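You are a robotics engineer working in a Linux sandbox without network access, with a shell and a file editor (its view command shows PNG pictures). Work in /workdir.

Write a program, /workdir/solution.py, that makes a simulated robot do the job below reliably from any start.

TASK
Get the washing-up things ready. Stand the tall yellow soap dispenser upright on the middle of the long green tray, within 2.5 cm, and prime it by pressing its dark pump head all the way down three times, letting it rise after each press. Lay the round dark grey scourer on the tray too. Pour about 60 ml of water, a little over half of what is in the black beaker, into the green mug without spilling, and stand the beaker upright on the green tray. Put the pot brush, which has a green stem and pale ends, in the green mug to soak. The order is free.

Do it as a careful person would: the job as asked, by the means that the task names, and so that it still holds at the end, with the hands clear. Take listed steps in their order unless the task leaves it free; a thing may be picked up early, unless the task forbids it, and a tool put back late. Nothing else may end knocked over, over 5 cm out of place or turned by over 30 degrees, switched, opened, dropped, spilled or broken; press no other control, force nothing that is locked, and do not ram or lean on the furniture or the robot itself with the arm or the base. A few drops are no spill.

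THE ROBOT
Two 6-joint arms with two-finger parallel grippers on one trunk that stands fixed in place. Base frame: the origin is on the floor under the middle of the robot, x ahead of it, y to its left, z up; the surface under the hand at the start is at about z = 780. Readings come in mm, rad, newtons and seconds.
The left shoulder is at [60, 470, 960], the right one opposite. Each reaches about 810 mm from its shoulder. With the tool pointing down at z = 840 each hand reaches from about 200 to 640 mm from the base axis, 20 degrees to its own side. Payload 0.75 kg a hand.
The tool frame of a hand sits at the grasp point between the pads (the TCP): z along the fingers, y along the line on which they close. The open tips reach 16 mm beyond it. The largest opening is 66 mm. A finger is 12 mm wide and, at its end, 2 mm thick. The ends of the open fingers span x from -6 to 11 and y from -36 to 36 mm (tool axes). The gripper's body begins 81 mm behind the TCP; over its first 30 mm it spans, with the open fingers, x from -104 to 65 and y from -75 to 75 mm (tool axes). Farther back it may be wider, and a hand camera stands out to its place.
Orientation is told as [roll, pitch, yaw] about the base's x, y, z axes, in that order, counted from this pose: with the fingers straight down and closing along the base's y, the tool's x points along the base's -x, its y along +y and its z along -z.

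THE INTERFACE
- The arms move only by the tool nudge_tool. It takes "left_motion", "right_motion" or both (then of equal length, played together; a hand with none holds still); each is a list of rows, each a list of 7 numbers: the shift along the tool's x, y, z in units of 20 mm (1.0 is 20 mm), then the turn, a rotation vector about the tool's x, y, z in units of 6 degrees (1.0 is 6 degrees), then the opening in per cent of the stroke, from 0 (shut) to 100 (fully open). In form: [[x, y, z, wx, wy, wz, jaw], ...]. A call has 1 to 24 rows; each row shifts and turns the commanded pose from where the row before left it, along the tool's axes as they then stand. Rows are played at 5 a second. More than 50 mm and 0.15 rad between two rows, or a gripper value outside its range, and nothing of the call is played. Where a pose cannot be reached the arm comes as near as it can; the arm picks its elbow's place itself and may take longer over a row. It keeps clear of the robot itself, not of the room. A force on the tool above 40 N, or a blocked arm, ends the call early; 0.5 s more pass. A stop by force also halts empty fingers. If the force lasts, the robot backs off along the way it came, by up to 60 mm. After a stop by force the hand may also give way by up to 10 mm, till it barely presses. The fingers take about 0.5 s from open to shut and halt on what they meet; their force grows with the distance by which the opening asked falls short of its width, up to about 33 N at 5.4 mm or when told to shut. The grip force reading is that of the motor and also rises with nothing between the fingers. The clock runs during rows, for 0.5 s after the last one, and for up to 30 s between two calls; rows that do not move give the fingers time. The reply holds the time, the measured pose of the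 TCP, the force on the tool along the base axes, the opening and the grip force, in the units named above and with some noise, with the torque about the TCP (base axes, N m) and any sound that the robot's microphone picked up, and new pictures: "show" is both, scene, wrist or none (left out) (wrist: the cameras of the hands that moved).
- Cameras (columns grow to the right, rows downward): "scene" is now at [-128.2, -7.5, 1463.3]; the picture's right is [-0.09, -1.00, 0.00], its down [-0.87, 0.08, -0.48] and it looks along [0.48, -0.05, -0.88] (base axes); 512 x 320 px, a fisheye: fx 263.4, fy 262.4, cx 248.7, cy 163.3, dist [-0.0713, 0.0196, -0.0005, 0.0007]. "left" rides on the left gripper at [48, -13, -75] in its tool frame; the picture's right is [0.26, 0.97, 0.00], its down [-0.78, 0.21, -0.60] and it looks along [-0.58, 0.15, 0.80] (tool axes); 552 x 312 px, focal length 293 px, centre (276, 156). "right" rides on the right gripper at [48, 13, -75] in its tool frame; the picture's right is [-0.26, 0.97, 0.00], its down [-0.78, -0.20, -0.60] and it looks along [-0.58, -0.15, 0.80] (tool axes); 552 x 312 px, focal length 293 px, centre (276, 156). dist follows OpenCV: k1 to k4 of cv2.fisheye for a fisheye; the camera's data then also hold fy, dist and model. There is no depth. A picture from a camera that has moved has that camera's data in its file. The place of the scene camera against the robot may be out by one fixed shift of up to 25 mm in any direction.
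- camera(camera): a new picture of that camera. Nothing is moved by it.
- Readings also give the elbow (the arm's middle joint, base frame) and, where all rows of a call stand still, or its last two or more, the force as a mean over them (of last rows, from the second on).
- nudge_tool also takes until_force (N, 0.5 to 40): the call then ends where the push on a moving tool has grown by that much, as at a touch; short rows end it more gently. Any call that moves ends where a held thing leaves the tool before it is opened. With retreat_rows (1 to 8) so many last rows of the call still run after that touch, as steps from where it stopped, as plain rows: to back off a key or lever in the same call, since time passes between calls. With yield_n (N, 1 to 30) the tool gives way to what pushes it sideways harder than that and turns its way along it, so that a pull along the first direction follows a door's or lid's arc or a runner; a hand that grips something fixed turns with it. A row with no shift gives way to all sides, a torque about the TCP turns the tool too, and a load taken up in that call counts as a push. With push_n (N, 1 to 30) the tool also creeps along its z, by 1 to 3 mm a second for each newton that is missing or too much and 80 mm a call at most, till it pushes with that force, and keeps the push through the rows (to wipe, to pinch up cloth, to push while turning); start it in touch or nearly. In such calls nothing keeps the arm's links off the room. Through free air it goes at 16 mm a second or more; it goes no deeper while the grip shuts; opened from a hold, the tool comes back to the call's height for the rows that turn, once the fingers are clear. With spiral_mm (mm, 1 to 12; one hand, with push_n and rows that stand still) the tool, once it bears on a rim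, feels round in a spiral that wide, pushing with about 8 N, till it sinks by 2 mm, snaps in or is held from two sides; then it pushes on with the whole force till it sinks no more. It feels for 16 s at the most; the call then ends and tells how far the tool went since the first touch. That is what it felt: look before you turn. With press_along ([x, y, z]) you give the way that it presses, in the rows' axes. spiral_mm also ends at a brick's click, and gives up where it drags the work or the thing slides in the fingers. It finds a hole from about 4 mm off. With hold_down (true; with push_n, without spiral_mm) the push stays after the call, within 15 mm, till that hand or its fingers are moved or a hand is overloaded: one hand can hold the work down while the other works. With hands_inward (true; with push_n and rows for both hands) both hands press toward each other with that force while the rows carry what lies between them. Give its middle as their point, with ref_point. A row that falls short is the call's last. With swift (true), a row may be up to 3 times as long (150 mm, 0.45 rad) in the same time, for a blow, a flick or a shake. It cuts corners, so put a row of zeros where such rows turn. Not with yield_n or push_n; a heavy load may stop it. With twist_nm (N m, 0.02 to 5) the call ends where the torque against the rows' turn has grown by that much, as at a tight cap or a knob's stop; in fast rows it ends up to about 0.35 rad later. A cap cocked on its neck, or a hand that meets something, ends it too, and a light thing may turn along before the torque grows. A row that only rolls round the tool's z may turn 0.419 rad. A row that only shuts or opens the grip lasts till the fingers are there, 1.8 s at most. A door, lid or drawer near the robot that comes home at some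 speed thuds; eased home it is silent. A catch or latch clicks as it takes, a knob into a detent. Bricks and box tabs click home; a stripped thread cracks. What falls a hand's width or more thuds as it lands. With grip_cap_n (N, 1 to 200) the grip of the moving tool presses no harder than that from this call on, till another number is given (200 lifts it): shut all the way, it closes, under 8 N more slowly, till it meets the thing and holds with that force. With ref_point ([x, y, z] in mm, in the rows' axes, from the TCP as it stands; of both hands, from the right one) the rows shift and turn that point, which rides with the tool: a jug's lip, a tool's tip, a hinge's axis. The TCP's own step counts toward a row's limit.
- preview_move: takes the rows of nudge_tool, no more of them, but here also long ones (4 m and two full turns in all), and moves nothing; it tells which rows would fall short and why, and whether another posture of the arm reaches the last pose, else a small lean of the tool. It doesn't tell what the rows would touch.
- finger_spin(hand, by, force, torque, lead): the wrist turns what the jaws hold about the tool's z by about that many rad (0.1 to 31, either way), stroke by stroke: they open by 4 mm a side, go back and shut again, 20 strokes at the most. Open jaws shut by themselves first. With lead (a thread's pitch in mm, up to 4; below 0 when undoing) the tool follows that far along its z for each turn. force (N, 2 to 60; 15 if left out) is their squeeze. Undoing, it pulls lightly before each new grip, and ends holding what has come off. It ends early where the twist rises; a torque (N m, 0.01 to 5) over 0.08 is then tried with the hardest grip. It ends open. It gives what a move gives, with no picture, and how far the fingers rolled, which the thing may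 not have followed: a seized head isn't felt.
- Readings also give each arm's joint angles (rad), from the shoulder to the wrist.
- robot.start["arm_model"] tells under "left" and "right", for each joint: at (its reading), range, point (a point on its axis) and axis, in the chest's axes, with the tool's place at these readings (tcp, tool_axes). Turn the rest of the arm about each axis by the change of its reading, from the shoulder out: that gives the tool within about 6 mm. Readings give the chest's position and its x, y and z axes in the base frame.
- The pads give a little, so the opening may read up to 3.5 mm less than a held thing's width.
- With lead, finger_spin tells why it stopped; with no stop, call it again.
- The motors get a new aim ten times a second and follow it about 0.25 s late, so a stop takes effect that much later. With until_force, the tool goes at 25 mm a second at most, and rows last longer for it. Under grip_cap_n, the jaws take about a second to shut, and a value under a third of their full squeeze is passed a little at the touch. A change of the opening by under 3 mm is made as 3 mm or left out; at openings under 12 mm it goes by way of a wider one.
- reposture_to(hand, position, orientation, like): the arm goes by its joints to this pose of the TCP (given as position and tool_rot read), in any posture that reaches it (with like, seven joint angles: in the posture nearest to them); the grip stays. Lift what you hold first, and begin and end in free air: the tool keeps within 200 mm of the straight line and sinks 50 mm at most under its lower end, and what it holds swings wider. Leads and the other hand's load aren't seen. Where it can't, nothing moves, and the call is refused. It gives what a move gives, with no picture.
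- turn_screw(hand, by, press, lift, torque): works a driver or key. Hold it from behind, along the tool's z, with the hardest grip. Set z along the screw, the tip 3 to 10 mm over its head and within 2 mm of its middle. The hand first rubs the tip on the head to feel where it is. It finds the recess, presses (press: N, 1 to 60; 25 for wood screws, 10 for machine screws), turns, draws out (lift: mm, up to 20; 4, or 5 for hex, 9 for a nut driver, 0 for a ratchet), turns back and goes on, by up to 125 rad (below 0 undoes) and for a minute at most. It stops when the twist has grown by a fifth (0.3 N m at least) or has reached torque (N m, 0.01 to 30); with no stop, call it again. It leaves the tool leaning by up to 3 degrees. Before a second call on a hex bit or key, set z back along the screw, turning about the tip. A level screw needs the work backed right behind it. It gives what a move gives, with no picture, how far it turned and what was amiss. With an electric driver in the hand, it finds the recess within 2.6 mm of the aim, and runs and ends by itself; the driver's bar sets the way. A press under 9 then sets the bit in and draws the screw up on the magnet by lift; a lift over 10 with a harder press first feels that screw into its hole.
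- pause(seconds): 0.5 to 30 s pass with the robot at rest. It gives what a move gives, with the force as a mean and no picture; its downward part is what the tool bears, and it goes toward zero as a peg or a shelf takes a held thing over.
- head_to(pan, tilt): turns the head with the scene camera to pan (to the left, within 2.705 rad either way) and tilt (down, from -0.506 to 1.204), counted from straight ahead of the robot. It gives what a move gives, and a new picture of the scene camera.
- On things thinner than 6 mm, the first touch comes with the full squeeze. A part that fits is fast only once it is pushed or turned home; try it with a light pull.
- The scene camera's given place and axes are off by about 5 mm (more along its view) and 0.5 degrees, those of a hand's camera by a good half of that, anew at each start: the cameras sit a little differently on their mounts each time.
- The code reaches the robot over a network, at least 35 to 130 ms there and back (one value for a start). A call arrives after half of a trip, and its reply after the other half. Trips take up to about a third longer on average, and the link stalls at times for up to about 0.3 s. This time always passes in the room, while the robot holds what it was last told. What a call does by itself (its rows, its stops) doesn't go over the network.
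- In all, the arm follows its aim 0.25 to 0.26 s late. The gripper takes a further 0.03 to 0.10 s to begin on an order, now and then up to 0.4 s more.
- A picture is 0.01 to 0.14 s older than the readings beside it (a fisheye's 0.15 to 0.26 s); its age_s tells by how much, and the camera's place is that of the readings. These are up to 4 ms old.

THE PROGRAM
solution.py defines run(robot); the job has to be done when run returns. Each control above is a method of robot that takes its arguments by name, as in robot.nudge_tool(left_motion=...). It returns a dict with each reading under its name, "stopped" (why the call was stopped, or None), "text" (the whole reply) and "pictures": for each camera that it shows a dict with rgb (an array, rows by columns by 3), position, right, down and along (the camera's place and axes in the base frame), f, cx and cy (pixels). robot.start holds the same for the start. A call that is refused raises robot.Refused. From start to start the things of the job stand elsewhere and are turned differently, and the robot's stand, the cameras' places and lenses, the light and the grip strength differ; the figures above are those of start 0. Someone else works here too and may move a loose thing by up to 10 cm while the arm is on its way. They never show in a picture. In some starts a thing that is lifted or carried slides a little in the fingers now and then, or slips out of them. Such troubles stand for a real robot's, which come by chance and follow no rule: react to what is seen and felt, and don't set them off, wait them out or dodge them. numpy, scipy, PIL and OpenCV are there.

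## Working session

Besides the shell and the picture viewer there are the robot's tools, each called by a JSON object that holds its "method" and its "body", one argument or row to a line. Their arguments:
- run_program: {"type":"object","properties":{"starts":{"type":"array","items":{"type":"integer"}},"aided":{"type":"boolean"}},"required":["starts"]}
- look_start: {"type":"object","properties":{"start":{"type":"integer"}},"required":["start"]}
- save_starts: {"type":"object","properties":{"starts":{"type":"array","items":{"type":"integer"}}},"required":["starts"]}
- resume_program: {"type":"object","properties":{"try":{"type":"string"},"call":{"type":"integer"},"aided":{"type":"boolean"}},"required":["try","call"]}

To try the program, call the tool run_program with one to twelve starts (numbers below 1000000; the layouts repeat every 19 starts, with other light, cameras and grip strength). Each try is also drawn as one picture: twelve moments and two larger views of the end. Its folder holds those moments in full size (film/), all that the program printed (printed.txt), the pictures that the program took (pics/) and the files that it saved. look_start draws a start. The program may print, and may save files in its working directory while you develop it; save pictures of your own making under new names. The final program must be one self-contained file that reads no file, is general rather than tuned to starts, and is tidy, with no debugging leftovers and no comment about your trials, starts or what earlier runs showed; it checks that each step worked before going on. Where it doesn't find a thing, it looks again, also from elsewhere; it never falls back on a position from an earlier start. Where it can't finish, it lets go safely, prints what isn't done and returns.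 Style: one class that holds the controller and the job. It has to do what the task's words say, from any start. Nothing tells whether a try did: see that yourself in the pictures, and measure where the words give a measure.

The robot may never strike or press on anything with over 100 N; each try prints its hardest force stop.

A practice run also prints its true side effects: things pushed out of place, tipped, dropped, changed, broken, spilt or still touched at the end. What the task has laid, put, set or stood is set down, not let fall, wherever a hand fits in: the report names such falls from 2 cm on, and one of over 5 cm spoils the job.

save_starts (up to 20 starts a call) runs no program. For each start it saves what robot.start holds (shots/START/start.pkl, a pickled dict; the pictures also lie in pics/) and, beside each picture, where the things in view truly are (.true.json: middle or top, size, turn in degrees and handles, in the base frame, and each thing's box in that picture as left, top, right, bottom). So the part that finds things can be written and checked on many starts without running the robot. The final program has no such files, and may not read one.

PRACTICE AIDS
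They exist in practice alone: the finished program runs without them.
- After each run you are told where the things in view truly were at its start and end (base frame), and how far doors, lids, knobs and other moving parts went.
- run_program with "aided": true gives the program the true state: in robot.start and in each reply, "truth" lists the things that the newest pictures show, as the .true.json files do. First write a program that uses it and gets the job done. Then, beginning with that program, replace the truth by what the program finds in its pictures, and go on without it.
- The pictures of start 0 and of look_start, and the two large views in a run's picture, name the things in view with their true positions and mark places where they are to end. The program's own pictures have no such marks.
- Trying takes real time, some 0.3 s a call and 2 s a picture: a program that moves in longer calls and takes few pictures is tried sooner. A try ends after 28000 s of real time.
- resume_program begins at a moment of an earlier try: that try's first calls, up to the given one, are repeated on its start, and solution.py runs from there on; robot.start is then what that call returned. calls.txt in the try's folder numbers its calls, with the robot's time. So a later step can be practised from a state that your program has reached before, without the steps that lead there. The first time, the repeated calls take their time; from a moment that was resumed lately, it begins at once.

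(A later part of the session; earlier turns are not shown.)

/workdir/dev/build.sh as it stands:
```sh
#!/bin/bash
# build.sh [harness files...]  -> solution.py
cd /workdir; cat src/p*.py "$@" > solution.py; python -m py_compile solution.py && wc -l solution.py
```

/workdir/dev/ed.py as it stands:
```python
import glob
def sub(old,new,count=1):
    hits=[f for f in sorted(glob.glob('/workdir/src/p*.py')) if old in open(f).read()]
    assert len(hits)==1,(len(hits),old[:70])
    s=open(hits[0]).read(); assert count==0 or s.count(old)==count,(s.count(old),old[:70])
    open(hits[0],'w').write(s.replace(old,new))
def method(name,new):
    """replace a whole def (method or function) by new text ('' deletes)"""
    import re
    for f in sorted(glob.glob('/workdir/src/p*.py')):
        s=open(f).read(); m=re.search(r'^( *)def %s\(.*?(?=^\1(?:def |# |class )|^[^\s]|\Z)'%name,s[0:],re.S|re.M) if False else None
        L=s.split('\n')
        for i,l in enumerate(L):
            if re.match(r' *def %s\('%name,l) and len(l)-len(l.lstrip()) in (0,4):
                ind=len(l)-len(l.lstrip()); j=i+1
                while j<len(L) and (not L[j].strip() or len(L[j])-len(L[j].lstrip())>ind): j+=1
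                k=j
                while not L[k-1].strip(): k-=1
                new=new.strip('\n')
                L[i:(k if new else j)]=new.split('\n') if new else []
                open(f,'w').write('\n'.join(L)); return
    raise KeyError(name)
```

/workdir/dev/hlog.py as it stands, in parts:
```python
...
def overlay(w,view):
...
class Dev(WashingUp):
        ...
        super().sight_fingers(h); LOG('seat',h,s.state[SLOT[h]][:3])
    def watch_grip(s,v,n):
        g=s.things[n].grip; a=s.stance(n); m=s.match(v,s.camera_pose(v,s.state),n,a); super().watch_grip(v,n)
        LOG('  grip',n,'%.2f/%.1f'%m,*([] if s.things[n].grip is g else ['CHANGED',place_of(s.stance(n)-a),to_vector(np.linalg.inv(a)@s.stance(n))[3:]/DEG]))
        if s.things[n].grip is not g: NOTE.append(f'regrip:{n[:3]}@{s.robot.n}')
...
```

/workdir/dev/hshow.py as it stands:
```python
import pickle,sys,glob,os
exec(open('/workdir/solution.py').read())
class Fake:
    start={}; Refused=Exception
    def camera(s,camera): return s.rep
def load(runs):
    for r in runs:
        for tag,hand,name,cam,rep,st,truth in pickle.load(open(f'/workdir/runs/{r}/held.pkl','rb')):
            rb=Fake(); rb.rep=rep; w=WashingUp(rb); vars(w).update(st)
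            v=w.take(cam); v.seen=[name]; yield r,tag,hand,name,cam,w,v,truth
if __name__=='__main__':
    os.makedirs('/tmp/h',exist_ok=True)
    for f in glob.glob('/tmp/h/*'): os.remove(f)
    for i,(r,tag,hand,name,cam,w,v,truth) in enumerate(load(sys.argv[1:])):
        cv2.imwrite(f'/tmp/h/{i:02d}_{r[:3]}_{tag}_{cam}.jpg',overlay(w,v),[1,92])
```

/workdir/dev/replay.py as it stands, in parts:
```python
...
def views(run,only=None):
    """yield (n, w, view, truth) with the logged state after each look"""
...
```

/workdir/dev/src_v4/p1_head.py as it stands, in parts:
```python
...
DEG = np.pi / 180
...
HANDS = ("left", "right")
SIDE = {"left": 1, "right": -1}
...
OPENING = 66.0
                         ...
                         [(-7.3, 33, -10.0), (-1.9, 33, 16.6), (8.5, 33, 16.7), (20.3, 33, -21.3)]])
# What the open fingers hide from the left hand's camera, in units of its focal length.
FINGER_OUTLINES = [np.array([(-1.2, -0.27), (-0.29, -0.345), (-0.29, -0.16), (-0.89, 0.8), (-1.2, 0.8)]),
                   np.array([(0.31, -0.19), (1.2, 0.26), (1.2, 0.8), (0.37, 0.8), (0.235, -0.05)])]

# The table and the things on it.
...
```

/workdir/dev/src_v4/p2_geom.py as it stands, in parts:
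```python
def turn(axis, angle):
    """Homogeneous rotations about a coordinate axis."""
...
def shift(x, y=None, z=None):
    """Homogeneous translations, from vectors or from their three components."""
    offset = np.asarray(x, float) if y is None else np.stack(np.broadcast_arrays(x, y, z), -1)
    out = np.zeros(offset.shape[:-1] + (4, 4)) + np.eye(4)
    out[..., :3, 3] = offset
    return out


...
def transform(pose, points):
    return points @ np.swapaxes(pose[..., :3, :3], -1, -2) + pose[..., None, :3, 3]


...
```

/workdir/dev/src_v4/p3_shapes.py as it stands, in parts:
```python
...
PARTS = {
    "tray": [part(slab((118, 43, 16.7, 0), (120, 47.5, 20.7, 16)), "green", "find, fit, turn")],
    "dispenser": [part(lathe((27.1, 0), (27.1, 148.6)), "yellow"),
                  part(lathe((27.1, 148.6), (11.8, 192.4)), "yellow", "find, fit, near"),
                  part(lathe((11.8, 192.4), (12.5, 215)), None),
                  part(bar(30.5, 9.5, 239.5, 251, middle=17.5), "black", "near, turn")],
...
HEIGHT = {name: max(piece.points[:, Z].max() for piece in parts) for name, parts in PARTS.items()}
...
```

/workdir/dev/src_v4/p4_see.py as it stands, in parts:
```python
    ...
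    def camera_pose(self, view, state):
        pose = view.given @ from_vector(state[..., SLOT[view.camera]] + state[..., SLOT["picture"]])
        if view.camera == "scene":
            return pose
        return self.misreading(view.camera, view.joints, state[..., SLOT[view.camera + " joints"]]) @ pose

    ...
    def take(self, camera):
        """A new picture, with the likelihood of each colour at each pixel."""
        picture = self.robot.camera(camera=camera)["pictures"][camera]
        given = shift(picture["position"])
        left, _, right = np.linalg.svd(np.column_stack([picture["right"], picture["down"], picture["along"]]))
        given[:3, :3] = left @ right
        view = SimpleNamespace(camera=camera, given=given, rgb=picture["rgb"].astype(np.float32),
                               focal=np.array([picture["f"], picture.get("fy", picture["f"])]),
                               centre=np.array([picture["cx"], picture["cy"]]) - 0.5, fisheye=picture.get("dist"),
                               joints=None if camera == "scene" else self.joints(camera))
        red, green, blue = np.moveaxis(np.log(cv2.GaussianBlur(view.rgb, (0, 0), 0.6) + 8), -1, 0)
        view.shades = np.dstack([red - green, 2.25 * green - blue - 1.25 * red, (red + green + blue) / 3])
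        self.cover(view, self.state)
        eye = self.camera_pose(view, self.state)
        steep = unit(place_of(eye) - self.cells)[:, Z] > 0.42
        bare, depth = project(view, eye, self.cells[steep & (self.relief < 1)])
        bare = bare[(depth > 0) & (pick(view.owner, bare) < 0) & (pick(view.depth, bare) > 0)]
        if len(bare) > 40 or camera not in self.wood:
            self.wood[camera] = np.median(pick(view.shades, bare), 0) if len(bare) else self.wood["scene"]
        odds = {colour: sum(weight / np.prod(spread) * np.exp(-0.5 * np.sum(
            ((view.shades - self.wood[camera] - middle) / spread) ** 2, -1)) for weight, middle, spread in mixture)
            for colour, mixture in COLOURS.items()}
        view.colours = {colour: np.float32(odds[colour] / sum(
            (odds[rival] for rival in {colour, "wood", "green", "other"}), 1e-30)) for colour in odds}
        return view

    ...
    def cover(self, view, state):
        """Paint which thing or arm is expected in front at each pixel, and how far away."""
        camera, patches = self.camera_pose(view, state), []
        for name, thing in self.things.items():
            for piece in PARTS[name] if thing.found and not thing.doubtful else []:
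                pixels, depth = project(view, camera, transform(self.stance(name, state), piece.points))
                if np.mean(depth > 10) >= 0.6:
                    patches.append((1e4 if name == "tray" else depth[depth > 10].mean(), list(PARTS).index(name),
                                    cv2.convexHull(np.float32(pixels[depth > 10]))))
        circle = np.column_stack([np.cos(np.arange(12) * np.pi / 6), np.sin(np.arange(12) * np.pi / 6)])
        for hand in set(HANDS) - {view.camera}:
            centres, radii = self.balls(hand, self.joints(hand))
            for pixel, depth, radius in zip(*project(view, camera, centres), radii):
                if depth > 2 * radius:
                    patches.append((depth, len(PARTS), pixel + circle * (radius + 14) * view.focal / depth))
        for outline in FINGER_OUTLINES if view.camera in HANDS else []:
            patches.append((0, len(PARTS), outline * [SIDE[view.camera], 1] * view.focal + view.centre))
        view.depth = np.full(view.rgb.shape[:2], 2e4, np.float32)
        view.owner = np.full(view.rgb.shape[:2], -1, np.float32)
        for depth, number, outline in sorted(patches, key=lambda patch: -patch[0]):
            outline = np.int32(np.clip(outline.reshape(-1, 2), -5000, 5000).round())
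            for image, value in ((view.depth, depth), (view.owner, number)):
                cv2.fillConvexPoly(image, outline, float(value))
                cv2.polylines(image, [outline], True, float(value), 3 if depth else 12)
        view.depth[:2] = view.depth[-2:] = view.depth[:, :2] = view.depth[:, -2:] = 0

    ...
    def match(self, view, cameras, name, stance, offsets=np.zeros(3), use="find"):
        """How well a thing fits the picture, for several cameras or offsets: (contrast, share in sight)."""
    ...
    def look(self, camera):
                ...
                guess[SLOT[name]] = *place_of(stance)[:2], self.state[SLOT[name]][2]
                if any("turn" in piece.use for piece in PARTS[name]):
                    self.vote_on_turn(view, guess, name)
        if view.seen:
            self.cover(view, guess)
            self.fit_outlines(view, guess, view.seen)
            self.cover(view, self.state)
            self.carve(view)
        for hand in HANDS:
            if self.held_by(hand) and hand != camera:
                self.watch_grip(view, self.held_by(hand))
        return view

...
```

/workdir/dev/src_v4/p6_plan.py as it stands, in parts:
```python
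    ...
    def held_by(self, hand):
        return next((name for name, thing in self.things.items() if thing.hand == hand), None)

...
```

```bash
cd /workdir; cat > /tmp/e1.py <<'EOF'
exec(open('/workdir/dev/ed.py').read())
# finger mask for any opening
sub('''# What the open fingers hide from the left hand's camera, in units of its focal length.
FINGER_OUTLINES = [np.array([(-1.2, -0.27), (-0.29, -0.345), (-0.29, -0.16), (-0.89, 0.8), (-1.2, 0.8)]),
                   np.array([(0.31, -0.19), (1.2, 0.26), (1.2, 0.8), (0.37, 0.8), (0.235, -0.05)])]
''','''# What the fingers hide from the left hand's camera when open and when shut, in units of its focal length.
FINGER_OUTLINES = np.array([[[(-1.2, -0.27), (-0.29, -0.345), (-0.29, -0.16), (-0.89, 0.8), (-1.2, 0.8)],
                             [(0.31, -0.19), (1.2, 0.26), (1.2, 0.8), (0.37, 0.8), (0.235, -0.05)]],
                            [[(-1.2, -0.33), (0.05, -0.27), (0.05, -0.09), (-0.15, 0.8), (-1.2, 0.8)],
                             [(-0.01, -0.26), (1.2, 0.2), (1.2, 0.8), (0.05, 0.8), (-0.03, -0.12)]]])
''')
sub('''        for outline in FINGER_OUTLINES if view.camera in HANDS else []:
            patches.append((0, len(PARTS), outline * [SIDE[view.camera], 1] * view.focal + view.centre))
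''','''        if view.camera in HANDS:
            shut = 1 - self.readings[view.camera + "_width"] / OPENING
            for outline in (1 - shut) * FINGER_OUTLINES[0] + shut * FINGER_OUTLINES[1]:
                patches.append((0, len(PARTS), outline * [SIDE[view.camera], 1] * view.focal + view.centre))
''')
method('watch_grip','''
    def grip_seen(self, hand, views):
        """How pictures show a hand's load to lie in the fingers, if it has slid or swung there; else None."""
        name, tool = self.held_by(hand), self.tool(hand)
        grip, swings = self.things[name].grip, np.arange(-24, 25, 3) * DEG
        slides = np.array(list(itertools.product(range(-9, 10, 3), range(-39, 19, 3))))
        offsets = slides @ [np.cross([0, 1, 0], grip[:3, Z]), grip[:3, Z]]
        fit = -0.3 * np.abs(swings)[:, None] - np.abs(slides) @ [0.008, 0.002]
        for view in views:
            use = "near" if view.camera == hand and name == "dispenser" else "find"
            contrast, share = np.stack([self.match(view, self.camera_pose(view, self.state), name,
                                                   tool @ turn(Y, swing) @ grip, offsets @ tool[:3, :3].T, use)
                                        for swing in swings], 1)
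            fit += contrast * np.sqrt(share)
        swing, offset = np.unravel_index(fit.argmax(), fit.shape)
        if fit.max() < fit[np.abs(swings) < 4 * DEG][:, np.abs(slides).max(1) < 4].max() + 0.1:
            return None
        return shift(offsets[offset]) @ turn(Y, swings[swing]) @ grip
''')
sub('''        for hand in HANDS:
            if self.held_by(hand) and hand != camera:
                self.watch_grip(view, self.held_by(hand))
        return view''','''        return view''')
EOF
python3 /tmp/e1.py; dev/build.sh dev/hlog.py; cat > dev/gtest.py <<'EOF'
__name__='x'; exec(open('/workdir/dev/hshow.py').read())
import itertools
os.makedirs('/tmp/h',exist_ok=True)
for f in glob.glob('/tmp/h/*'): os.remove(f)
k=0
for (r,tag),grp in itertools.groupby(load(sys.argv[1:]),lambda x:x[:2]):
    grp=list(grp); hand,name=grp[0][2:4]; w=grp[-1][5]; views=[g[6] for g in grp]; t=grp[1][7][name]
    g0=w.things[name].grip; H={'dispenser':215}.get(name,HEIGHT[name])
    def err(g):
        s=w.tool(hand)@g; return f'centre err {transform(s,np.array([[0,0,H/2]]))[0]-t["centre"]} tilt {np.arccos(min(1,s[2,2]))/DEG:.0f}'
    print(r,tag,name,'true tilt',t['tilt'],'| before:',err(g0))
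    for sel in ([0],[1],[0,1],[1,2],[0,1,2]):
        if max(sel)>=len(views): continue
        t0=time.time(); g=w.grip_seen(hand,[views[i] for i in sel])
        print('   ',[views[i].camera for i in sel],'same' if g is None else err(g),'%.1fs'%(time.time()-t0))
    if g is not None: w.things[name].grip=g
    for v in views: cv2.imwrite(f'/tmp/h/{k:02d}_{r[:3]}_{tag}_{v.camera}.jpg',overlay(w,v),[1,92]); k+=1
EOF
export OMP_NUM_THREADS=1; python3 dev/gtest.py 046_start23 047_start33 048_start22 049_start22
```

```text
1694 solution.py
046_start23 lift dispenser true tilt 6 | before: centre err [12.8  1.9 21.1] tilt 0
    ['left'] centre err [10.8  1.6  6.4] tilt 3 0.1s
    ['scene'] centre err [ 12.6   1.8 -14.9] tilt 0 0.0s
    ['left', 'scene'] centre err [7.8 1.2 3.4] tilt 3 0.1s
    ['scene', 'right'] centre err [12.6  1.8 -8.9] tilt 0 0.1s
    ['left', 'scene', 'right'] centre err [13.8  2.   6.4] tilt 3 0.1s
046_start23 hover dispenser true tilt 6 | before: centre err [12.6 -2.9 18.3] tilt 1
    ['left'] centre err [15.3 -4.   6.2] tilt 1 0.1s
    ['scene'] centre err [ 12.4  -2.4 -20.7] tilt 1 0.0s
    ['left', 'scene'] centre err [10.7 -1.9  3.6] tilt 4 0.1s
    ['scene', 'right'] centre err [ 10.7  -1.7 -11.4] tilt 4 0.1s
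    ['left', 'scene', 'right'] centre err [10.7 -1.9  3.6] tilt 4 0.1s
047_start33 lift brush true tilt 8 | before: centre err [-1.3 -1.5  3.8] tilt 0
    ['right'] same 0.1s
    ['scene'] centre err [  0.5   2.2 -23.5] tilt 6 0.0s
    ['right', 'scene'] centre err [ 1.6  5.  -8.6] tilt 6 0.1s
    ['scene', 'left'] centre err [ 0.4  2.2 -8.5] tilt 6 0.1s
    ['right', 'scene', 'left'] centre err [ 1.3  4.1 -8.5] tilt 9 0.1s
047_start33 hover brush true tilt 8 | before: centre err [-2.4 -0.3  2.6] tilt 0
    ['right'] same 0.0s
    ['scene'] same 0.0s
    ['right', 'scene'] same 0.1s
    ['scene', 'left'] same 0.1s
    ['right', 'scene', 'left'] same 0.1s
048_start22 lift beaker true tilt 21 | before: centre err [-10.3  -4.5   2.8] tilt 1
    ['left'] same 0.0s
    ['scene'] same 0.0s
    ['left', 'scene'] same 0.1s
049_start22 lift dispenser true tilt 1 | before: centre err [ -8.2   3.4 -21.7] tilt 0
    ['left'] centre err [ 4.7 -5.  -3.8] tilt 3 0.1s
    ['scene'] same 0.0s
    ['left', 'scene'] centre err [-5.6  1.7 -3.7] tilt 0 0.1s
    ['scene', 'right'] centre err [-8.1  3.3 -6.7] tilt 0 0.1s
    ['left', 'scene', 'right'] centre err [-8.1  3.3 -6.7] tilt 0 0.1s
```

```bash
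cd /workdir; ls; ls dev src; wc -l src/*; cat src/p1_head.py src/p2_geom.py src/p3_shapes.py src/p3b_class.py
```

```text
__pycache__
dev
m0.png
m1.png
m2.png
m3.png
pics
runs
shots
solution.py
src
start0
summ.py
dev:
C3.pkl
a1.py
a2.py
a3.py
a4.py
a5.py
a6.py
a7.py
base.py
bholds.py
bside.py
btest.py
build.sh
calls.py
cfit.py
cfit3.py
cgather.py
col.pkl
col2.pkl
col3.pkl
cstab.py
ctest.py
dm.py
drops.py
dtest.py
dtest2.py
e1.py
e2.py
e3.py
e4.py
e5.py
e6.py
ed.py
fing.py
fing2.py
flines.pkl
flow.py
force.py
fric.pkl
fric.py
fric2.py
fric3.py
fric4.py
gmm.py
gtest.py
hdata.py
held.json
held.py
hheld.py
hhold.py
hlog.py
hpost.py
hpre.py
hshow.py
hstop.py
htrunk.py
hvar.py
last.py
load.py
mont.py
p11.py
pfit.py
pfit2.py
pics.py
pour.json
pours.py
ptest.py
replay.py
rewind.py
rtest.py
shots.pkl
src_v1
src_v2
src_v3
src_v4
state5.pkl
t1.py
t2.py
t3.py
t4.py
t5.py
t6.py
t7.py
trace.py
truth.py
views.pkl
vis0.py
vs.pkl
vs2.pkl
vtest.py
zoom.py

src:
p1_head.py
p2_geom.py
p3_shapes.py
p3b_class.py
p4_see.py
p5_move.py
p6_plan.py
p7_job.py
   75 src/p1_head.py
  105 src/p2_geom.py
  219 src/p3_shapes.py
   49 src/p3b_class.py
  396 src/p4_see.py
  160 src/p5_move.py
  230 src/p6_plan.py
  350 src/p7_job.py
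 1584 total
"""Get the washing-up things ready.

The places of the things and the errors of the cameras and joints are kept in one Kalman filter,
which is fed by fitting the things' outlines to every picture. Grasps, set-downs and the pour are
chosen from many candidates by reach and clearance, and are played as joint paths that allow for
the joints' sag and friction. Lengths are in mm and angles in rad.
"""
import collections
import contextlib
import itertools
from types import SimpleNamespace

import cv2
import numpy as np
from scipy import ndimage
from scipy.sparse import csgraph
from scipy.spatial.transform import Rotation

X, Y, Z = range(3)
DEG = np.pi / 180

# The robot.
HANDS = ("left", "right")
SIDE = {"left": 1, "right": -1}
OTHER = {"left": "right", "right": "left"}
SHOULDER = {"left": np.array([60.0, 470, 960]), "right": np.array([60.0, -470, 960])}
UPPER_ARM, FOREARM, HAND, ELBOW_SET = 305.9, 300.0, 199.7, 0.1967
JOINT_LOW = np.array([-3.054, -1.815, 0.035, -3.054, 0.06, -3.054])  # the wrist is never straightened
JOINT_HIGH = np.array([3.054, 1.222, 3.107, 3.054, 2.199, 3.054])
FRICTION = np.array([0.2, 0.4, 0.5, 0.2, 0.28, 0.25]) * DEG
FRICTION_BY_REACH = np.array([0, 0.74, 0, 0, 0, 0]) * DEG / 500
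SAG_BY_REACH = np.array([0, 1.42, 0.37, 0, 0, 0]) * DEG / 500
TRIM_RANGE = np.array([[[-3], [-0.3]], [[3], [1.5]]]) * DEG  # of the sag and the friction learnt on the way
OPENING = 66.0
HEAD_TILT = 0.82
PLATFORM = np.array([156.0, 848])  # the x and z of the upper front edge of the robot's body
EYE = np.array([48.0, -13, -74])  # the left hand's camera, in the tool frame
PAD = 3.5  # the middle of the fingertips, along the tool's x
TIP = np.array([8.0, 0, 16])  # the lower edge of the shut fingertips, in the tool frame
# Balls (x, y, z, radius) in the tool frame that cover the open fingers and the rest of the hand.
HAND_BALLS = np.array([(x, side * y, z, r) for side in (-1, 1) for x, y, z, r in
                       [(3.5, 36, 10, 6), (4, 39, -8, 9), (5, 44, -30, 15), (4, 48, -58, 22)]]
                      + [(0, y, -95, 20) for y in (-58, -30, 0, 30, 58)]
                      + [(-82, 0, -104, 27), (-48, 0, -108, 29), (46, -12, -92, 20), (46, 12, -92, 20),
                         (0, 0, -128, 42), (0, 0, -165, 40), (0, 0, -200, 38)])
# The outlines of the open fingertips as the left hand's camera sees them, in the tool frame.
FINGER_EDGES = np.array([[(21.2, -33, -17.9), (9.1, -33, 15.9), (-1.3, -33, 15.9), (-3.5, -33, -9.2)],
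                         [(-7.3, 33, -10.0), (-1.9, 33, 16.6), (8.5, 33, 16.7), (20.3, 33, -21.3)]])
# What the fingers hide from the left hand's camera when open and when shut, in units of its focal length.
FINGER_OUTLINES = np.array([[[(-1.2, -0.27), (-0.29, -0.345), (-0.29, -0.16), (-0.89, 0.8), (-1.2, 0.8)],
                             [(0.31, -0.19), (1.2, 0.26), (1.2, 0.8), (0.37, 0.8), (0.235, -0.05)]],
                            [[(-1.2, -0.33), (0.05, -0.27), (0.05, -0.09), (-0.15, 0.8), (-1.2, 0.8)],
                             [(-0.01, -0.26), (1.2, 0.2), (1.2, 0.8), (0.05, 0.8), (-0.03, -0.12)]]])

# The table and the things on it.
TABLE = 780.0
WORK_AREA = (200, 720), (-570, 480)  # the ranges of x and y
FLOOR = 4.0  # the thickness of the tray's, the mug's and the beaker's floor
# The colours of things against the table's wood, as mixtures of normal distributions:
# weight, then the middle and the spread of (redness, greenness, lightness).
COLOURS = {
    "wood": [(0.45, (-0.02, 0.02, 0.11), (0.035, 0.045, 0.1)), (0.36, (0.02, 0, -0.1), (0.035, 0.045, 0.12)),
             (0.13, (0.04, 0, -0.59), (0.06, 0.06, 0.25)), (0.06, (-0.08, 0, 0.28), (0.04, 0.05, 0.14))],
    "other": [(1.0, (-0.1, 0, -0.3), (0.4, 0.4, 0.8))],
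    "yellow": [(0.6, (-0.13, 0.43, -0.12), (0.05, 0.08, 0.23)), (0.32, (-0.01, 0.31, -0.61), (0.06, 0.11, 0.22)),
               (0.08, (-0.26, 0.56, -0.66), (0.07, 0.1, 0.34))],
    "green": [(0.48, (-0.44, 0.49, -0.1), (0.055, 0.06, 0.24)), (0.32, (-0.33, 0.35, -0.07), (0.06, 0.07, 0.25)),
              (0.11, (-0.34, 0.54, -0.9), (0.17, 0.16, 0.35)), (0.09, (-0.13, 0.2, -0.4), (0.07, 0.08, 0.21))],
    "black": [(0.44, (-0.23, 0.04, -1.42), (0.07, 0.14, 0.45)), (0.38, (-0.06, -0.03, -1.07), (0.09, 0.08, 0.31)),
              (0.18, (-0.34, 0.42, -1.32), (0.06, 0.14, 0.31))],
    "grey": [(0.72, (-0.26, -0.02, -0.45), (0.04, 0.04, 0.2)), (0.17, (-0.14, -0.05, -0.74), (0.07, 0.05, 0.4)),
             (0.11, (-0.32, 0.18, -0.74), (0.04, 0.1, 0.32))],
    "pale": [(0.77, (-0.3, -0.01, 0.45), (0.04, 0.04, 0.13)), (0.23, (-0.23, 0, 0.05), (0.08, 0.07, 0.25))],
    "stem": [(0.6, (-0.77, 0.97, -0.38), (0.14, 0.19, 0.2)), (0.4, (-1.06, 1.32, -0.6), (0.21, 0.24, 0.29))],
}


def turn(axis, angle):
    """Homogeneous rotations about a coordinate axis."""
    angle = np.asarray(angle, float)
    out = np.zeros(angle.shape + (4, 4)) + np.eye(4)
    i, j = (axis + 1) % 3, (axis + 2) % 3
    out[..., i, i] = out[..., j, j] = np.cos(angle)
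    out[..., j, i] = np.sin(angle)
    out[..., i, j] = -np.sin(angle)
    return out


def shift(x, y=None, z=None):
    """Homogeneous translations, from vectors or from their three components."""
    offset = np.asarray(x, float) if y is None else np.stack(np.broadcast_arrays(x, y, z), -1)
    out = np.zeros(offset.shape[:-1] + (4, 4)) + np.eye(4)
    out[..., :3, 3] = offset
    return out


def from_vector(vector):
    """Poses from (shift, rotation vector)."""
    out = shift(vector[..., :3])
    out[..., :3, :3] = Rotation.from_rotvec(vector[..., 3:]).as_matrix()
    return out


def to_vector(pose):
    return np.concatenate([pose[..., :3, 3], Rotation.from_matrix(pose[..., :3, :3]).as_rotvec()], -1)


def place_of(pose):
    return pose[..., :3, 3]


def transform(pose, points):
    return points @ np.swapaxes(pose[..., :3, :3], -1, -2) + pose[..., None, :3, 3]


def unit(vector):
    return vector / (np.linalg.norm(vector, axis=-1, keepdims=True) + 1e-9)


def excess(value, limit, scale):
    """Squared overshoot of a limit, in units of scale."""
    return (np.maximum(value - limit, 0) / scale) ** 2


def aimed(point, azimuth, dip):
    """Tool poses at point that close level and point along azimuth, dip below the horizon."""
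    return shift(point) @ turn(Z, azimuth) @ turn(Y, np.pi / 2 + np.asarray(dip))


def bearing(hand, point):
    offset = point - SHOULDER[hand]
    return np.arctan2(offset[..., Y], offset[..., X])


def links(hand, joints):
    """Poses of the elbow, the wrist and the tool."""
    q, sign = np.moveaxis(joints, -1, 0), -SIDE[hand]
    elbow = shift(SHOULDER[hand]) @ turn(Z, sign * q[0]) @ turn(Y, q[1] + ELBOW_SET) @ shift(0, 0, UPPER_ARM)
    wrist = elbow @ turn(Y, q[2] - ELBOW_SET) @ shift(0, 0, FOREARM)
    return elbow, wrist, wrist @ turn(Z, sign * q[3]) @ turn(Y, q[4]) @ turn(Z, sign * q[5]) @ shift(0, 0, HAND)


def forward(hand, joints):
    return links(hand, joints)[2]


def inverse(hand, tool):
    """Joint angles for tool poses, always with the wrist bent the same way; NaN if too far."""
    wrist = place_of(tool) - HAND * tool[..., :3, Z] - SHOULDER[hand]
    span = np.linalg.norm(wrist, axis=-1)
    waist = np.arctan2(wrist[..., Y], wrist[..., X])
    with np.errstate(invalid="ignore"):
        lean = np.arccos(wrist[..., Z] / span)
        upper = lean - np.arccos((UPPER_ARM ** 2 + span ** 2 - FOREARM ** 2) / (2 * UPPER_ARM * span))
        fore = lean + np.arccos((FOREARM ** 2 + span ** 2 - UPPER_ARM ** 2) / (2 * FOREARM * span))
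    rest = turn(Y, -fore) @ turn(Z, -waist) @ tool
    sign = -SIDE[hand]
    return np.stack(np.broadcast_arrays(
        sign * waist, upper - ELBOW_SET, fore - upper + ELBOW_SET,
        sign * np.arctan2(rest[..., Y, Z], rest[..., X, Z]), np.arccos(np.clip(rest[..., Z, Z], -1, 1)),
        sign * np.arctan2(rest[..., Z, Y], -rest[..., Z, X])), -1)


def strain(joints):
    """The cost of postures that stretch the arm, straighten the wrist, lean far back or near a joint's end."""
    return (excess(-joints[..., 2], -0.85, 0.22) + excess(-joints[..., 4], -0.42, 0.13) + excess(-joints[..., 1], 0.4, 0.1)
            + excess(np.maximum(joints - JOINT_HIGH, JOINT_LOW - joints).max(-1), -0.2, 0.1))


def between(start, end, spacing=12.0):
    """Poses along the straight way from start (left out) to end."""
    step = to_vector(np.linalg.inv(start) @ end)
    count = int(max(np.linalg.norm(step[:3]) / spacing, np.linalg.norm(step[3:]) / 0.06)) + 1
    return start @ from_vector(np.outer(np.arange(1, count + 1) / count, step))


def refine(path, spacing):
    """A joint path with points put in, so that no joint steps farther than spacing."""
    pieces = [np.linspace(a, b, int(np.abs(b - a).max() / spacing) + 2)[1:] for a, b in zip(path, path[1:])]
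    return np.vstack([path[:1], *pieces])


def lathe(*rings):
    """Points on a round body, from rings (radius, height)."""
    angles = np.linspace(0, 2 * np.pi, 48, endpoint=False)
    return np.array([(r * np.cos(a), r * np.sin(a), z) for r, z in rings for a in angles])


def slab(*layers, middle=0.0):
    """Points on a block, from layers (half length, half width, corner radius, height)."""
    return np.array([(middle + sx * (x - r + r * np.cos(a)), sy * (y - r + r * np.sin(a)), z)
                     for x, y, r, z in layers for sx in (-1, 1) for sy in (-1, 1)
                     for a in np.linspace(0, np.pi / 2, 5)])


def bar(half_length, half_width, bottom, top, middle=0.0):
    """Points on a level bar with rounded edges."""
    return slab(*[(half_length - inset, half_width - inset, 3.5 - inset, z) for inset, z in
                  [(3, bottom), (0, bottom + 3), (0, top - 3), (3, top)]], middle=middle)


def part(points, colour, use="find, fit"):
    """A convex part; its outline serves to "find" the thing, see it from "near", "fit" it finely or tell its "turn"."""
    return SimpleNamespace(points=points, colour=colour, use=use)


# Each thing's parts, in a frame at the middle of its foot.
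PARTS = {
    "tray": [part(slab((118, 43, 16.7, 0), (120, 47.5, 20.7, 16)), "green", "find, fit, turn")],
    "dispenser": [part(lathe((27.1, 0), (27.1, 148.6)), "yellow"),
                  part(lathe((27.1, 148.6), (11.8, 192.4)), "yellow", "find, fit, near"),
                  part(lathe((11.8, 192.4), (12.5, 215)), None),
                  part(bar(30.5, 9.5, 239.5, 251, middle=17.5), "black", "near, turn")],
    "mug": [part(lathe((31.7, 0), (39.8, 95)), "green"),
            part(slab((17, 4.5, 2, 70), (17, 4.5, 2, 79), middle=51), "green", "turn"),
            part(slab((4, 4.5, 2, 28), (4, 4.5, 2, 72), middle=64), "green", "turn")],
    "beaker": [part(lathe((25.2, 0), (31.8, 85)), "black")],
    "brush": [part(slab((18, 10.5, 3, 0), (19.2, 15, 3, 7), (19.2, 15, 3, 15), (17, 14, 3, 17.5)), "pale", "find, fit, turn"),
              part(lathe((5.9, 18.4), (6.5, 103)), "stem", "find"),
              part(bar(18, 7.2, 103, 118), "pale", "find, turn")],
    "scourer": [part(lathe((20.3, 0), (26.6, 8), (26.6, 18), (15.5, 26)), "grey")],
}
# A brush that has fallen over is a shape of its own; LYING is its foot in a frame under its middle.
BRUSHES = ("brush", "fallen brush")
LYING = shift(-59, 0, 15.5) @ turn(Y, 94 * DEG)
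PARTS["fallen brush"] = [part(transform(LYING @ turn(Z, np.pi / 2), piece.points), piece.colour, "find, fit, turn")
                         for piece in PARTS["brush"]]
# The contrast from which a fit is taken for a thing that is being looked for.
SURE = {"tray": 0.6, "dispenser": 0.5, "mug": 0.55, "beaker": 0.5, "brush": 0.6, "scourer": 0.8, "fallen brush": 0.5}
HEIGHT = {name: max(piece.points[:, Z].max() for piece in parts) for name, parts in PARTS.items()}
# Upright cylinders (x, radius, bottom, top) that cover each thing.
COLUMNS = {
    "tray": [],
    "dispenser": [(0, 28, 0, 165), (0, 20, 165, 190), (0, 13, 190, 251), (20, 12, 239, 251), (38, 12, 239, 251)],
    "mug": [(0, 40, 0, 95), (55, 15, 20, 82)],
    "beaker": [(0, 32, 0, 85)],
    "brush": [(0, 25, 0, 19), (0, 7, 19, 103), (0, 21, 103, 118)],
    "scourer": [(0, 27, 0, 26)],
    "fallen brush": [(-50, 21, 0, 30), (-17, 16, 0, 19), (17, 16, 0, 17), (51, 20, 0, 15)],
}
# The inside of the vessels: the radius at the table's height and at the rim.
INSIDE = {"beaker": (22.8, 29.4), "mug": (29.2, 37.3)}
# How the water differs from a vessel's wall in (redness, greenness, lightness).
WATER_SHADE = {"beaker": (0, 0, 1), "mug": (0.5, -1, 0)}

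# How things are held: the height of the fingers' aim and how far the TCP stays short of it, the dips of the
# tool that will do, the opening that is read in the hold, that for letting go, and the leeway in setting down.
GRASPS = {name: SimpleNamespace(height=height, short=short, dips=np.radians(dips), width=width, release=release,
                                leeway=leeway)
          for name, height, short, dips, width, release, leeway in [
              ("dispenser", 199, -2, [3, 9, 15, 21], 22.3, 66, 8),
              ("beaker", 39, 4, [26, 33, 40, 47, 54], 53.5, 66, 4),
              ("brush", 110, -12, [38, 52, 66, 80], 14.9, 36, 3),
              ("scourer", 16, 8, [32, 40, 48, 58, 70, 82], 53, 63, 3),
              ("fallen brush", 110, 11, [4, 14, 24, 34], 35, 54, 3)]}
AZIMUTHS = np.arange(-72, 73, 12) * DEG  # of the tool, counted from the line from the shoulder
VIEW_DIP = 60 * DEG
STAND_OFF = 65.0
CARRY_HEIGHT = 35.0  # things are carried low where there is room, so that a slip does little harm
HOVER_HEIGHT = 45.0
SLIDE = 25.0  # how far down a thing is taken to have slid when the opening has changed
LIFTING_REACH = 560.0  # from the shoulder; farther out, the arm is slow to lift the heavy dispenser
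TRAY_HALF = np.array([120, 47.5])
TRAY_END = 77.0  # from the tray's middle to the places of the beaker and the scourer
RELAY_COST = (5.0, 3.0)  # of a second move, for things that can fall over and for the scourer
HOPELESS = 20.0  # the cost from which a plan is not tried
PORTION = 60.0
POUR_GAP = 11.0
POUR_RATES = 9 * DEG, 15 * DEG  # down and up, in a row
POUR_LEAD = 11.7 * DEG  # how far a brisk pour tips beyond the tilt that would leave the rest in the beaker
POUR_SIDES = np.arange(-75, 76, 25) * DEG
PUMP_TRAVEL = 14.0
PRESSES = 3
MOST_FAILURES = 6
MOST_ROUNDS = 30

# What the filter estimates, and how far each may be out at first.
TURN_DOUBT = 0.3
DOUBT = {
    "scene": [15, 15, 15] + [0.6 * DEG] * 3,
    **{hand: [2, 2, 4] + [0.4 * DEG] * 3 for hand in HANDS},
    **{hand + " joints": np.array([1.5, 1.3, 1.6, 2.5, 2.5, 2.5]) * DEG for hand in HANDS},
    "picture": [0.7, 0.7, 0.7] + [0.15 * DEG] * 3,
    "table": [3],
    **{name: [40, 40, TURN_DOUBT] for name in PARTS if name != "fallen brush"},
}
ENDS = np.cumsum([len(spread) for spread in DOUBT.values()])
SLOT = {key: slice(end - len(DOUBT[key]), end) for key, end in zip(DOUBT, ENDS)}
SLOT["fallen brush"] = SLOT["brush"]


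def inner_radius(vessel, height):
    return np.interp(height, (0, HEIGHT[vessel]), INSIDE[vessel])


def volume(vessel, level):
    """The water in an upright vessel, in ml."""
    low, high = inner_radius(vessel, FLOOR), inner_radius(vessel, level)
    return np.pi * (level - FLOOR) * (low * low + low * high + high * high) / 3000


def brim_tilt(millilitres):
    """The tilt at which the beaker holds just so much."""
    tilts = np.linspace(90, 0, 46)[:, None] * DEG
    heights = np.linspace(FLOOR, HEIGHT["beaker"], 81)
    radii = inner_radius("beaker", heights)
    shore = np.clip((radii[-1] - (heights[-1] - heights) / np.tan(tilts + 1e-6)) / radii, -1, 1)
    wet = radii ** 2 * (np.arccos(shore) - shore * np.sqrt(1 - shore ** 2))
    return np.interp(millilitres, wet.mean(1) * np.ptp(heights) / 1000, tilts[:, 0])


def pouring(mug, heading, tilt, gap):
    """Poses of the beaker, tipped toward heading, with its lip over the mug and its wall gap above the rim."""
    slope = 85.6 * DEG - tilt
    height = np.minimum(42 * np.tan(slope), HEIGHT["beaker"] * np.sin(slope)) + gap / np.maximum(np.cos(slope), 0.5)
    return (shift(mug) @ shift(0, 0, HEIGHT["mug"] + height) @ turn(Z, heading) @ turn(Y, tilt)
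            @ shift(-31, 0, -HEIGHT["beaker"]))


def beside(mug, heading, height):
    """Poses of the upright beaker next to the mug, from which it tips toward heading."""
    return shift(mug) @ turn(Z, heading) @ shift(-100, 0, height)


def holds_on(name):
    """Tool poses on a thing, one for each dip, in a frame at its foot whose x is the tool's azimuth."""
    grasp = GRASPS[name]
    return aimed([0, 0, grasp.height], 0, grasp.dips) @ shift(-PAD, 0, -grasp.short)


def beyond_rim(tray, points):
    """How far outside the tray's rim points lie, seen from above; negative inside."""
    over = np.abs(transform(np.linalg.inv(tray), points)[..., :2]) - TRAY_HALF
    return np.linalg.norm(np.maximum(over, 0), axis=-1) + np.minimum(over.max(-1), 0)


def nearness(gap):
    """A cost that sets in as a gap narrows, and rises steeply once it is gone."""
    return excess(-gap, -25, 25) + excess(-gap, 0, 4)


def project(view, camera, points):
    """The pixels and depths of points, seen from a camera pose."""
    local = (points - camera[..., None, :3, 3]) @ camera[..., :3, :3]
    depth = local[..., Z]
    flat = local[..., :2] / np.maximum(depth, 1)[..., None]
    if view.fisheye is not None:
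        radius = np.hypot(flat[..., :1], flat[..., 1:]) + 1e-9
        angle = np.arctan(radius)
        flat = flat * (angle * np.polyval([*view.fisheye[::-1], 1], angle * angle) / radius)
    return flat * view.focal + view.centre, depth


def pick(image, pixels):
    """The image's values at the nearest pixels; beyond the border, the border's."""
    columns = np.clip(pixels[..., 0] + 0.5, 0, image.shape[1] - 1).astype(int)
    rows = np.clip(pixels[..., 1] + 0.5, 0, image.shape[0] - 1).astype(int)
    return image[rows, columns]


def profile(image, pixels, normals, offsets):
    """The image's values along the normals through pixels, smoothed sideways."""
    total = 0
    for side in (-1, 0, 1):
        grid = (pixels + side * normals[:, ::-1] * [1, -1])[:, None] + normals[:, None] * offsets[:, None]
        total = total + cv2.remap(image, grid.astype(np.float32), None, cv2.INTER_LINEAR,
                                  borderMode=cv2.BORDER_REPLICATE)
    return total / 3


def hull_of(camera, points):
    """The corners of a convex body's outline, in order; None if it is mostly behind the camera."""
    local = (points - place_of(camera)) @ camera[:3, :3]
    ahead = local[:, Z] > 10
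    if ahead.mean() < 0.6:
        return None
    flat = np.float32(1000 * local[ahead, :2] / local[ahead, 2:])
    return points[ahead][cv2.convexHull(flat, returnPoints=False)[:, 0]]


def rim_points(camera, corners, spacing):
    """Points spaced along an outline as it is seen (in rad), with its outward normals."""
    rays = corners - place_of(camera)
    ranges = np.linalg.norm(rays, axis=1)
    onward = np.roll(rays, -1, 0)
    lengths = np.linalg.norm(unit(onward) - unit(rays), axis=1) + 1e-9
    starts = np.cumsum(lengths) - lengths
    count = int(lengths.sum() / spacing) + 3
    marks = (np.arange(count) + 0.5) * lengths.sum() / count
    side = np.searchsorted(starts, marks) - 1
    share = (marks - starts[side]) / lengths[side]
    share = share * ranges[side] / (share * ranges[side] + (1 - share) * np.roll(ranges, -1)[side])
    return corners[side] + share[:, None] * (onward - rays)[side], unit(np.cross(onward, rays))[side]


def within(camera, corners, points):
    """Whether points are seen inside an outline."""
    rays = corners - place_of(camera)
    return np.all(unit(points - place_of(camera)) @ unit(np.cross(np.roll(rays, -1, 0), rays)).T < 0.004, 1)


TURNS = np.arange(36) * 10 * DEG
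RELIEF_STEP = 12.0
RELIEF_LEVELS = np.arange(15) * RELIEF_STEP
RELIEF_GRID = np.arange(204, 900, RELIEF_STEP), np.arange(-660, 661, RELIEF_STEP)


class Setback(Exception):
    """A step did not work; the job looks again and goes on from what it then finds."""


class WashingUp:
    """The controller and the job."""

    def __init__(self, robot):
        self.robot, self.readings = robot, robot.start
        self.state = np.zeros(ENDS[-1])
        self.doubt = np.diag(np.concatenate(list(DOUBT.values())) ** 2)
        self.things = {name: SimpleNamespace(found=False, doubtful=False, dropped=False, hand=None, grip=None,
                                             lift=0.0, votes=None) for name in PARTS if name in DOUBT}
        self.arms = {hand: SimpleNamespace(command=None, sliding=np.zeros(6), trim=np.zeros((2, 6)), bare_trim=None,
                                           stopped=False, jaw=100.0, width=None, release=None, seen_from=np.zeros(6))
                     for hand in HANDS}
        self.wood = {}
        self.cells = np.array([(x, y, TABLE) for x in RELIEF_GRID[X] for y in RELIEF_GRID[Y]])
        self.clear = np.zeros((len(RELIEF_LEVELS), len(self.cells)), bool)
        self.blocked = self.clear.copy()
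        self.relief = np.where((self.cells[:, X] < 600) & (np.abs(self.cells[:, Y]) < 450), 0.0, 1.0)
        self.room = None
        self.in_mug, self.gauged, self.pours, self.presses = 0.0, True, 0, 0
        self.ready, self.task, self.failures = False, None, collections.Counter()
        self.random = np.random.default_rng(0)

    def balls(self, hand, joints, load=False):
        """Centres and radii of balls that cover the fingers, the hand and the arm, and with load what is held."""
        elbow, wrist, tool = links(hand, joints + self.joint_errors(hand))
        shares = np.linspace(0, 1, 7)[1:, None]
        elbow, wrist = place_of(elbow)[..., None, :], place_of(wrist)[..., None, :]
        centres = [transform(tool, HAND_BALLS[:, :3]), wrist + shares * (elbow - wrist),
                   elbow + shares[:3] * (SHOULDER[hand] - elbow)]
        radii = [HAND_BALLS[:, 3], [36] * 9]
        name = load and self.held_by(hand)
        if name:
            body = np.array([(x, 0, z, radius) for x, radius, bottom, top in COLUMNS[name]
                             for z in np.arange(bottom + min(0.6 * radius, (top - bottom) / 2), top, radius)])
            centres.append(transform(tool @ self.things[name].grip, body[:, :3]))
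            radii.append(body[:, 3])
        return np.concatenate(centres, -2), np.concatenate(radii)
```

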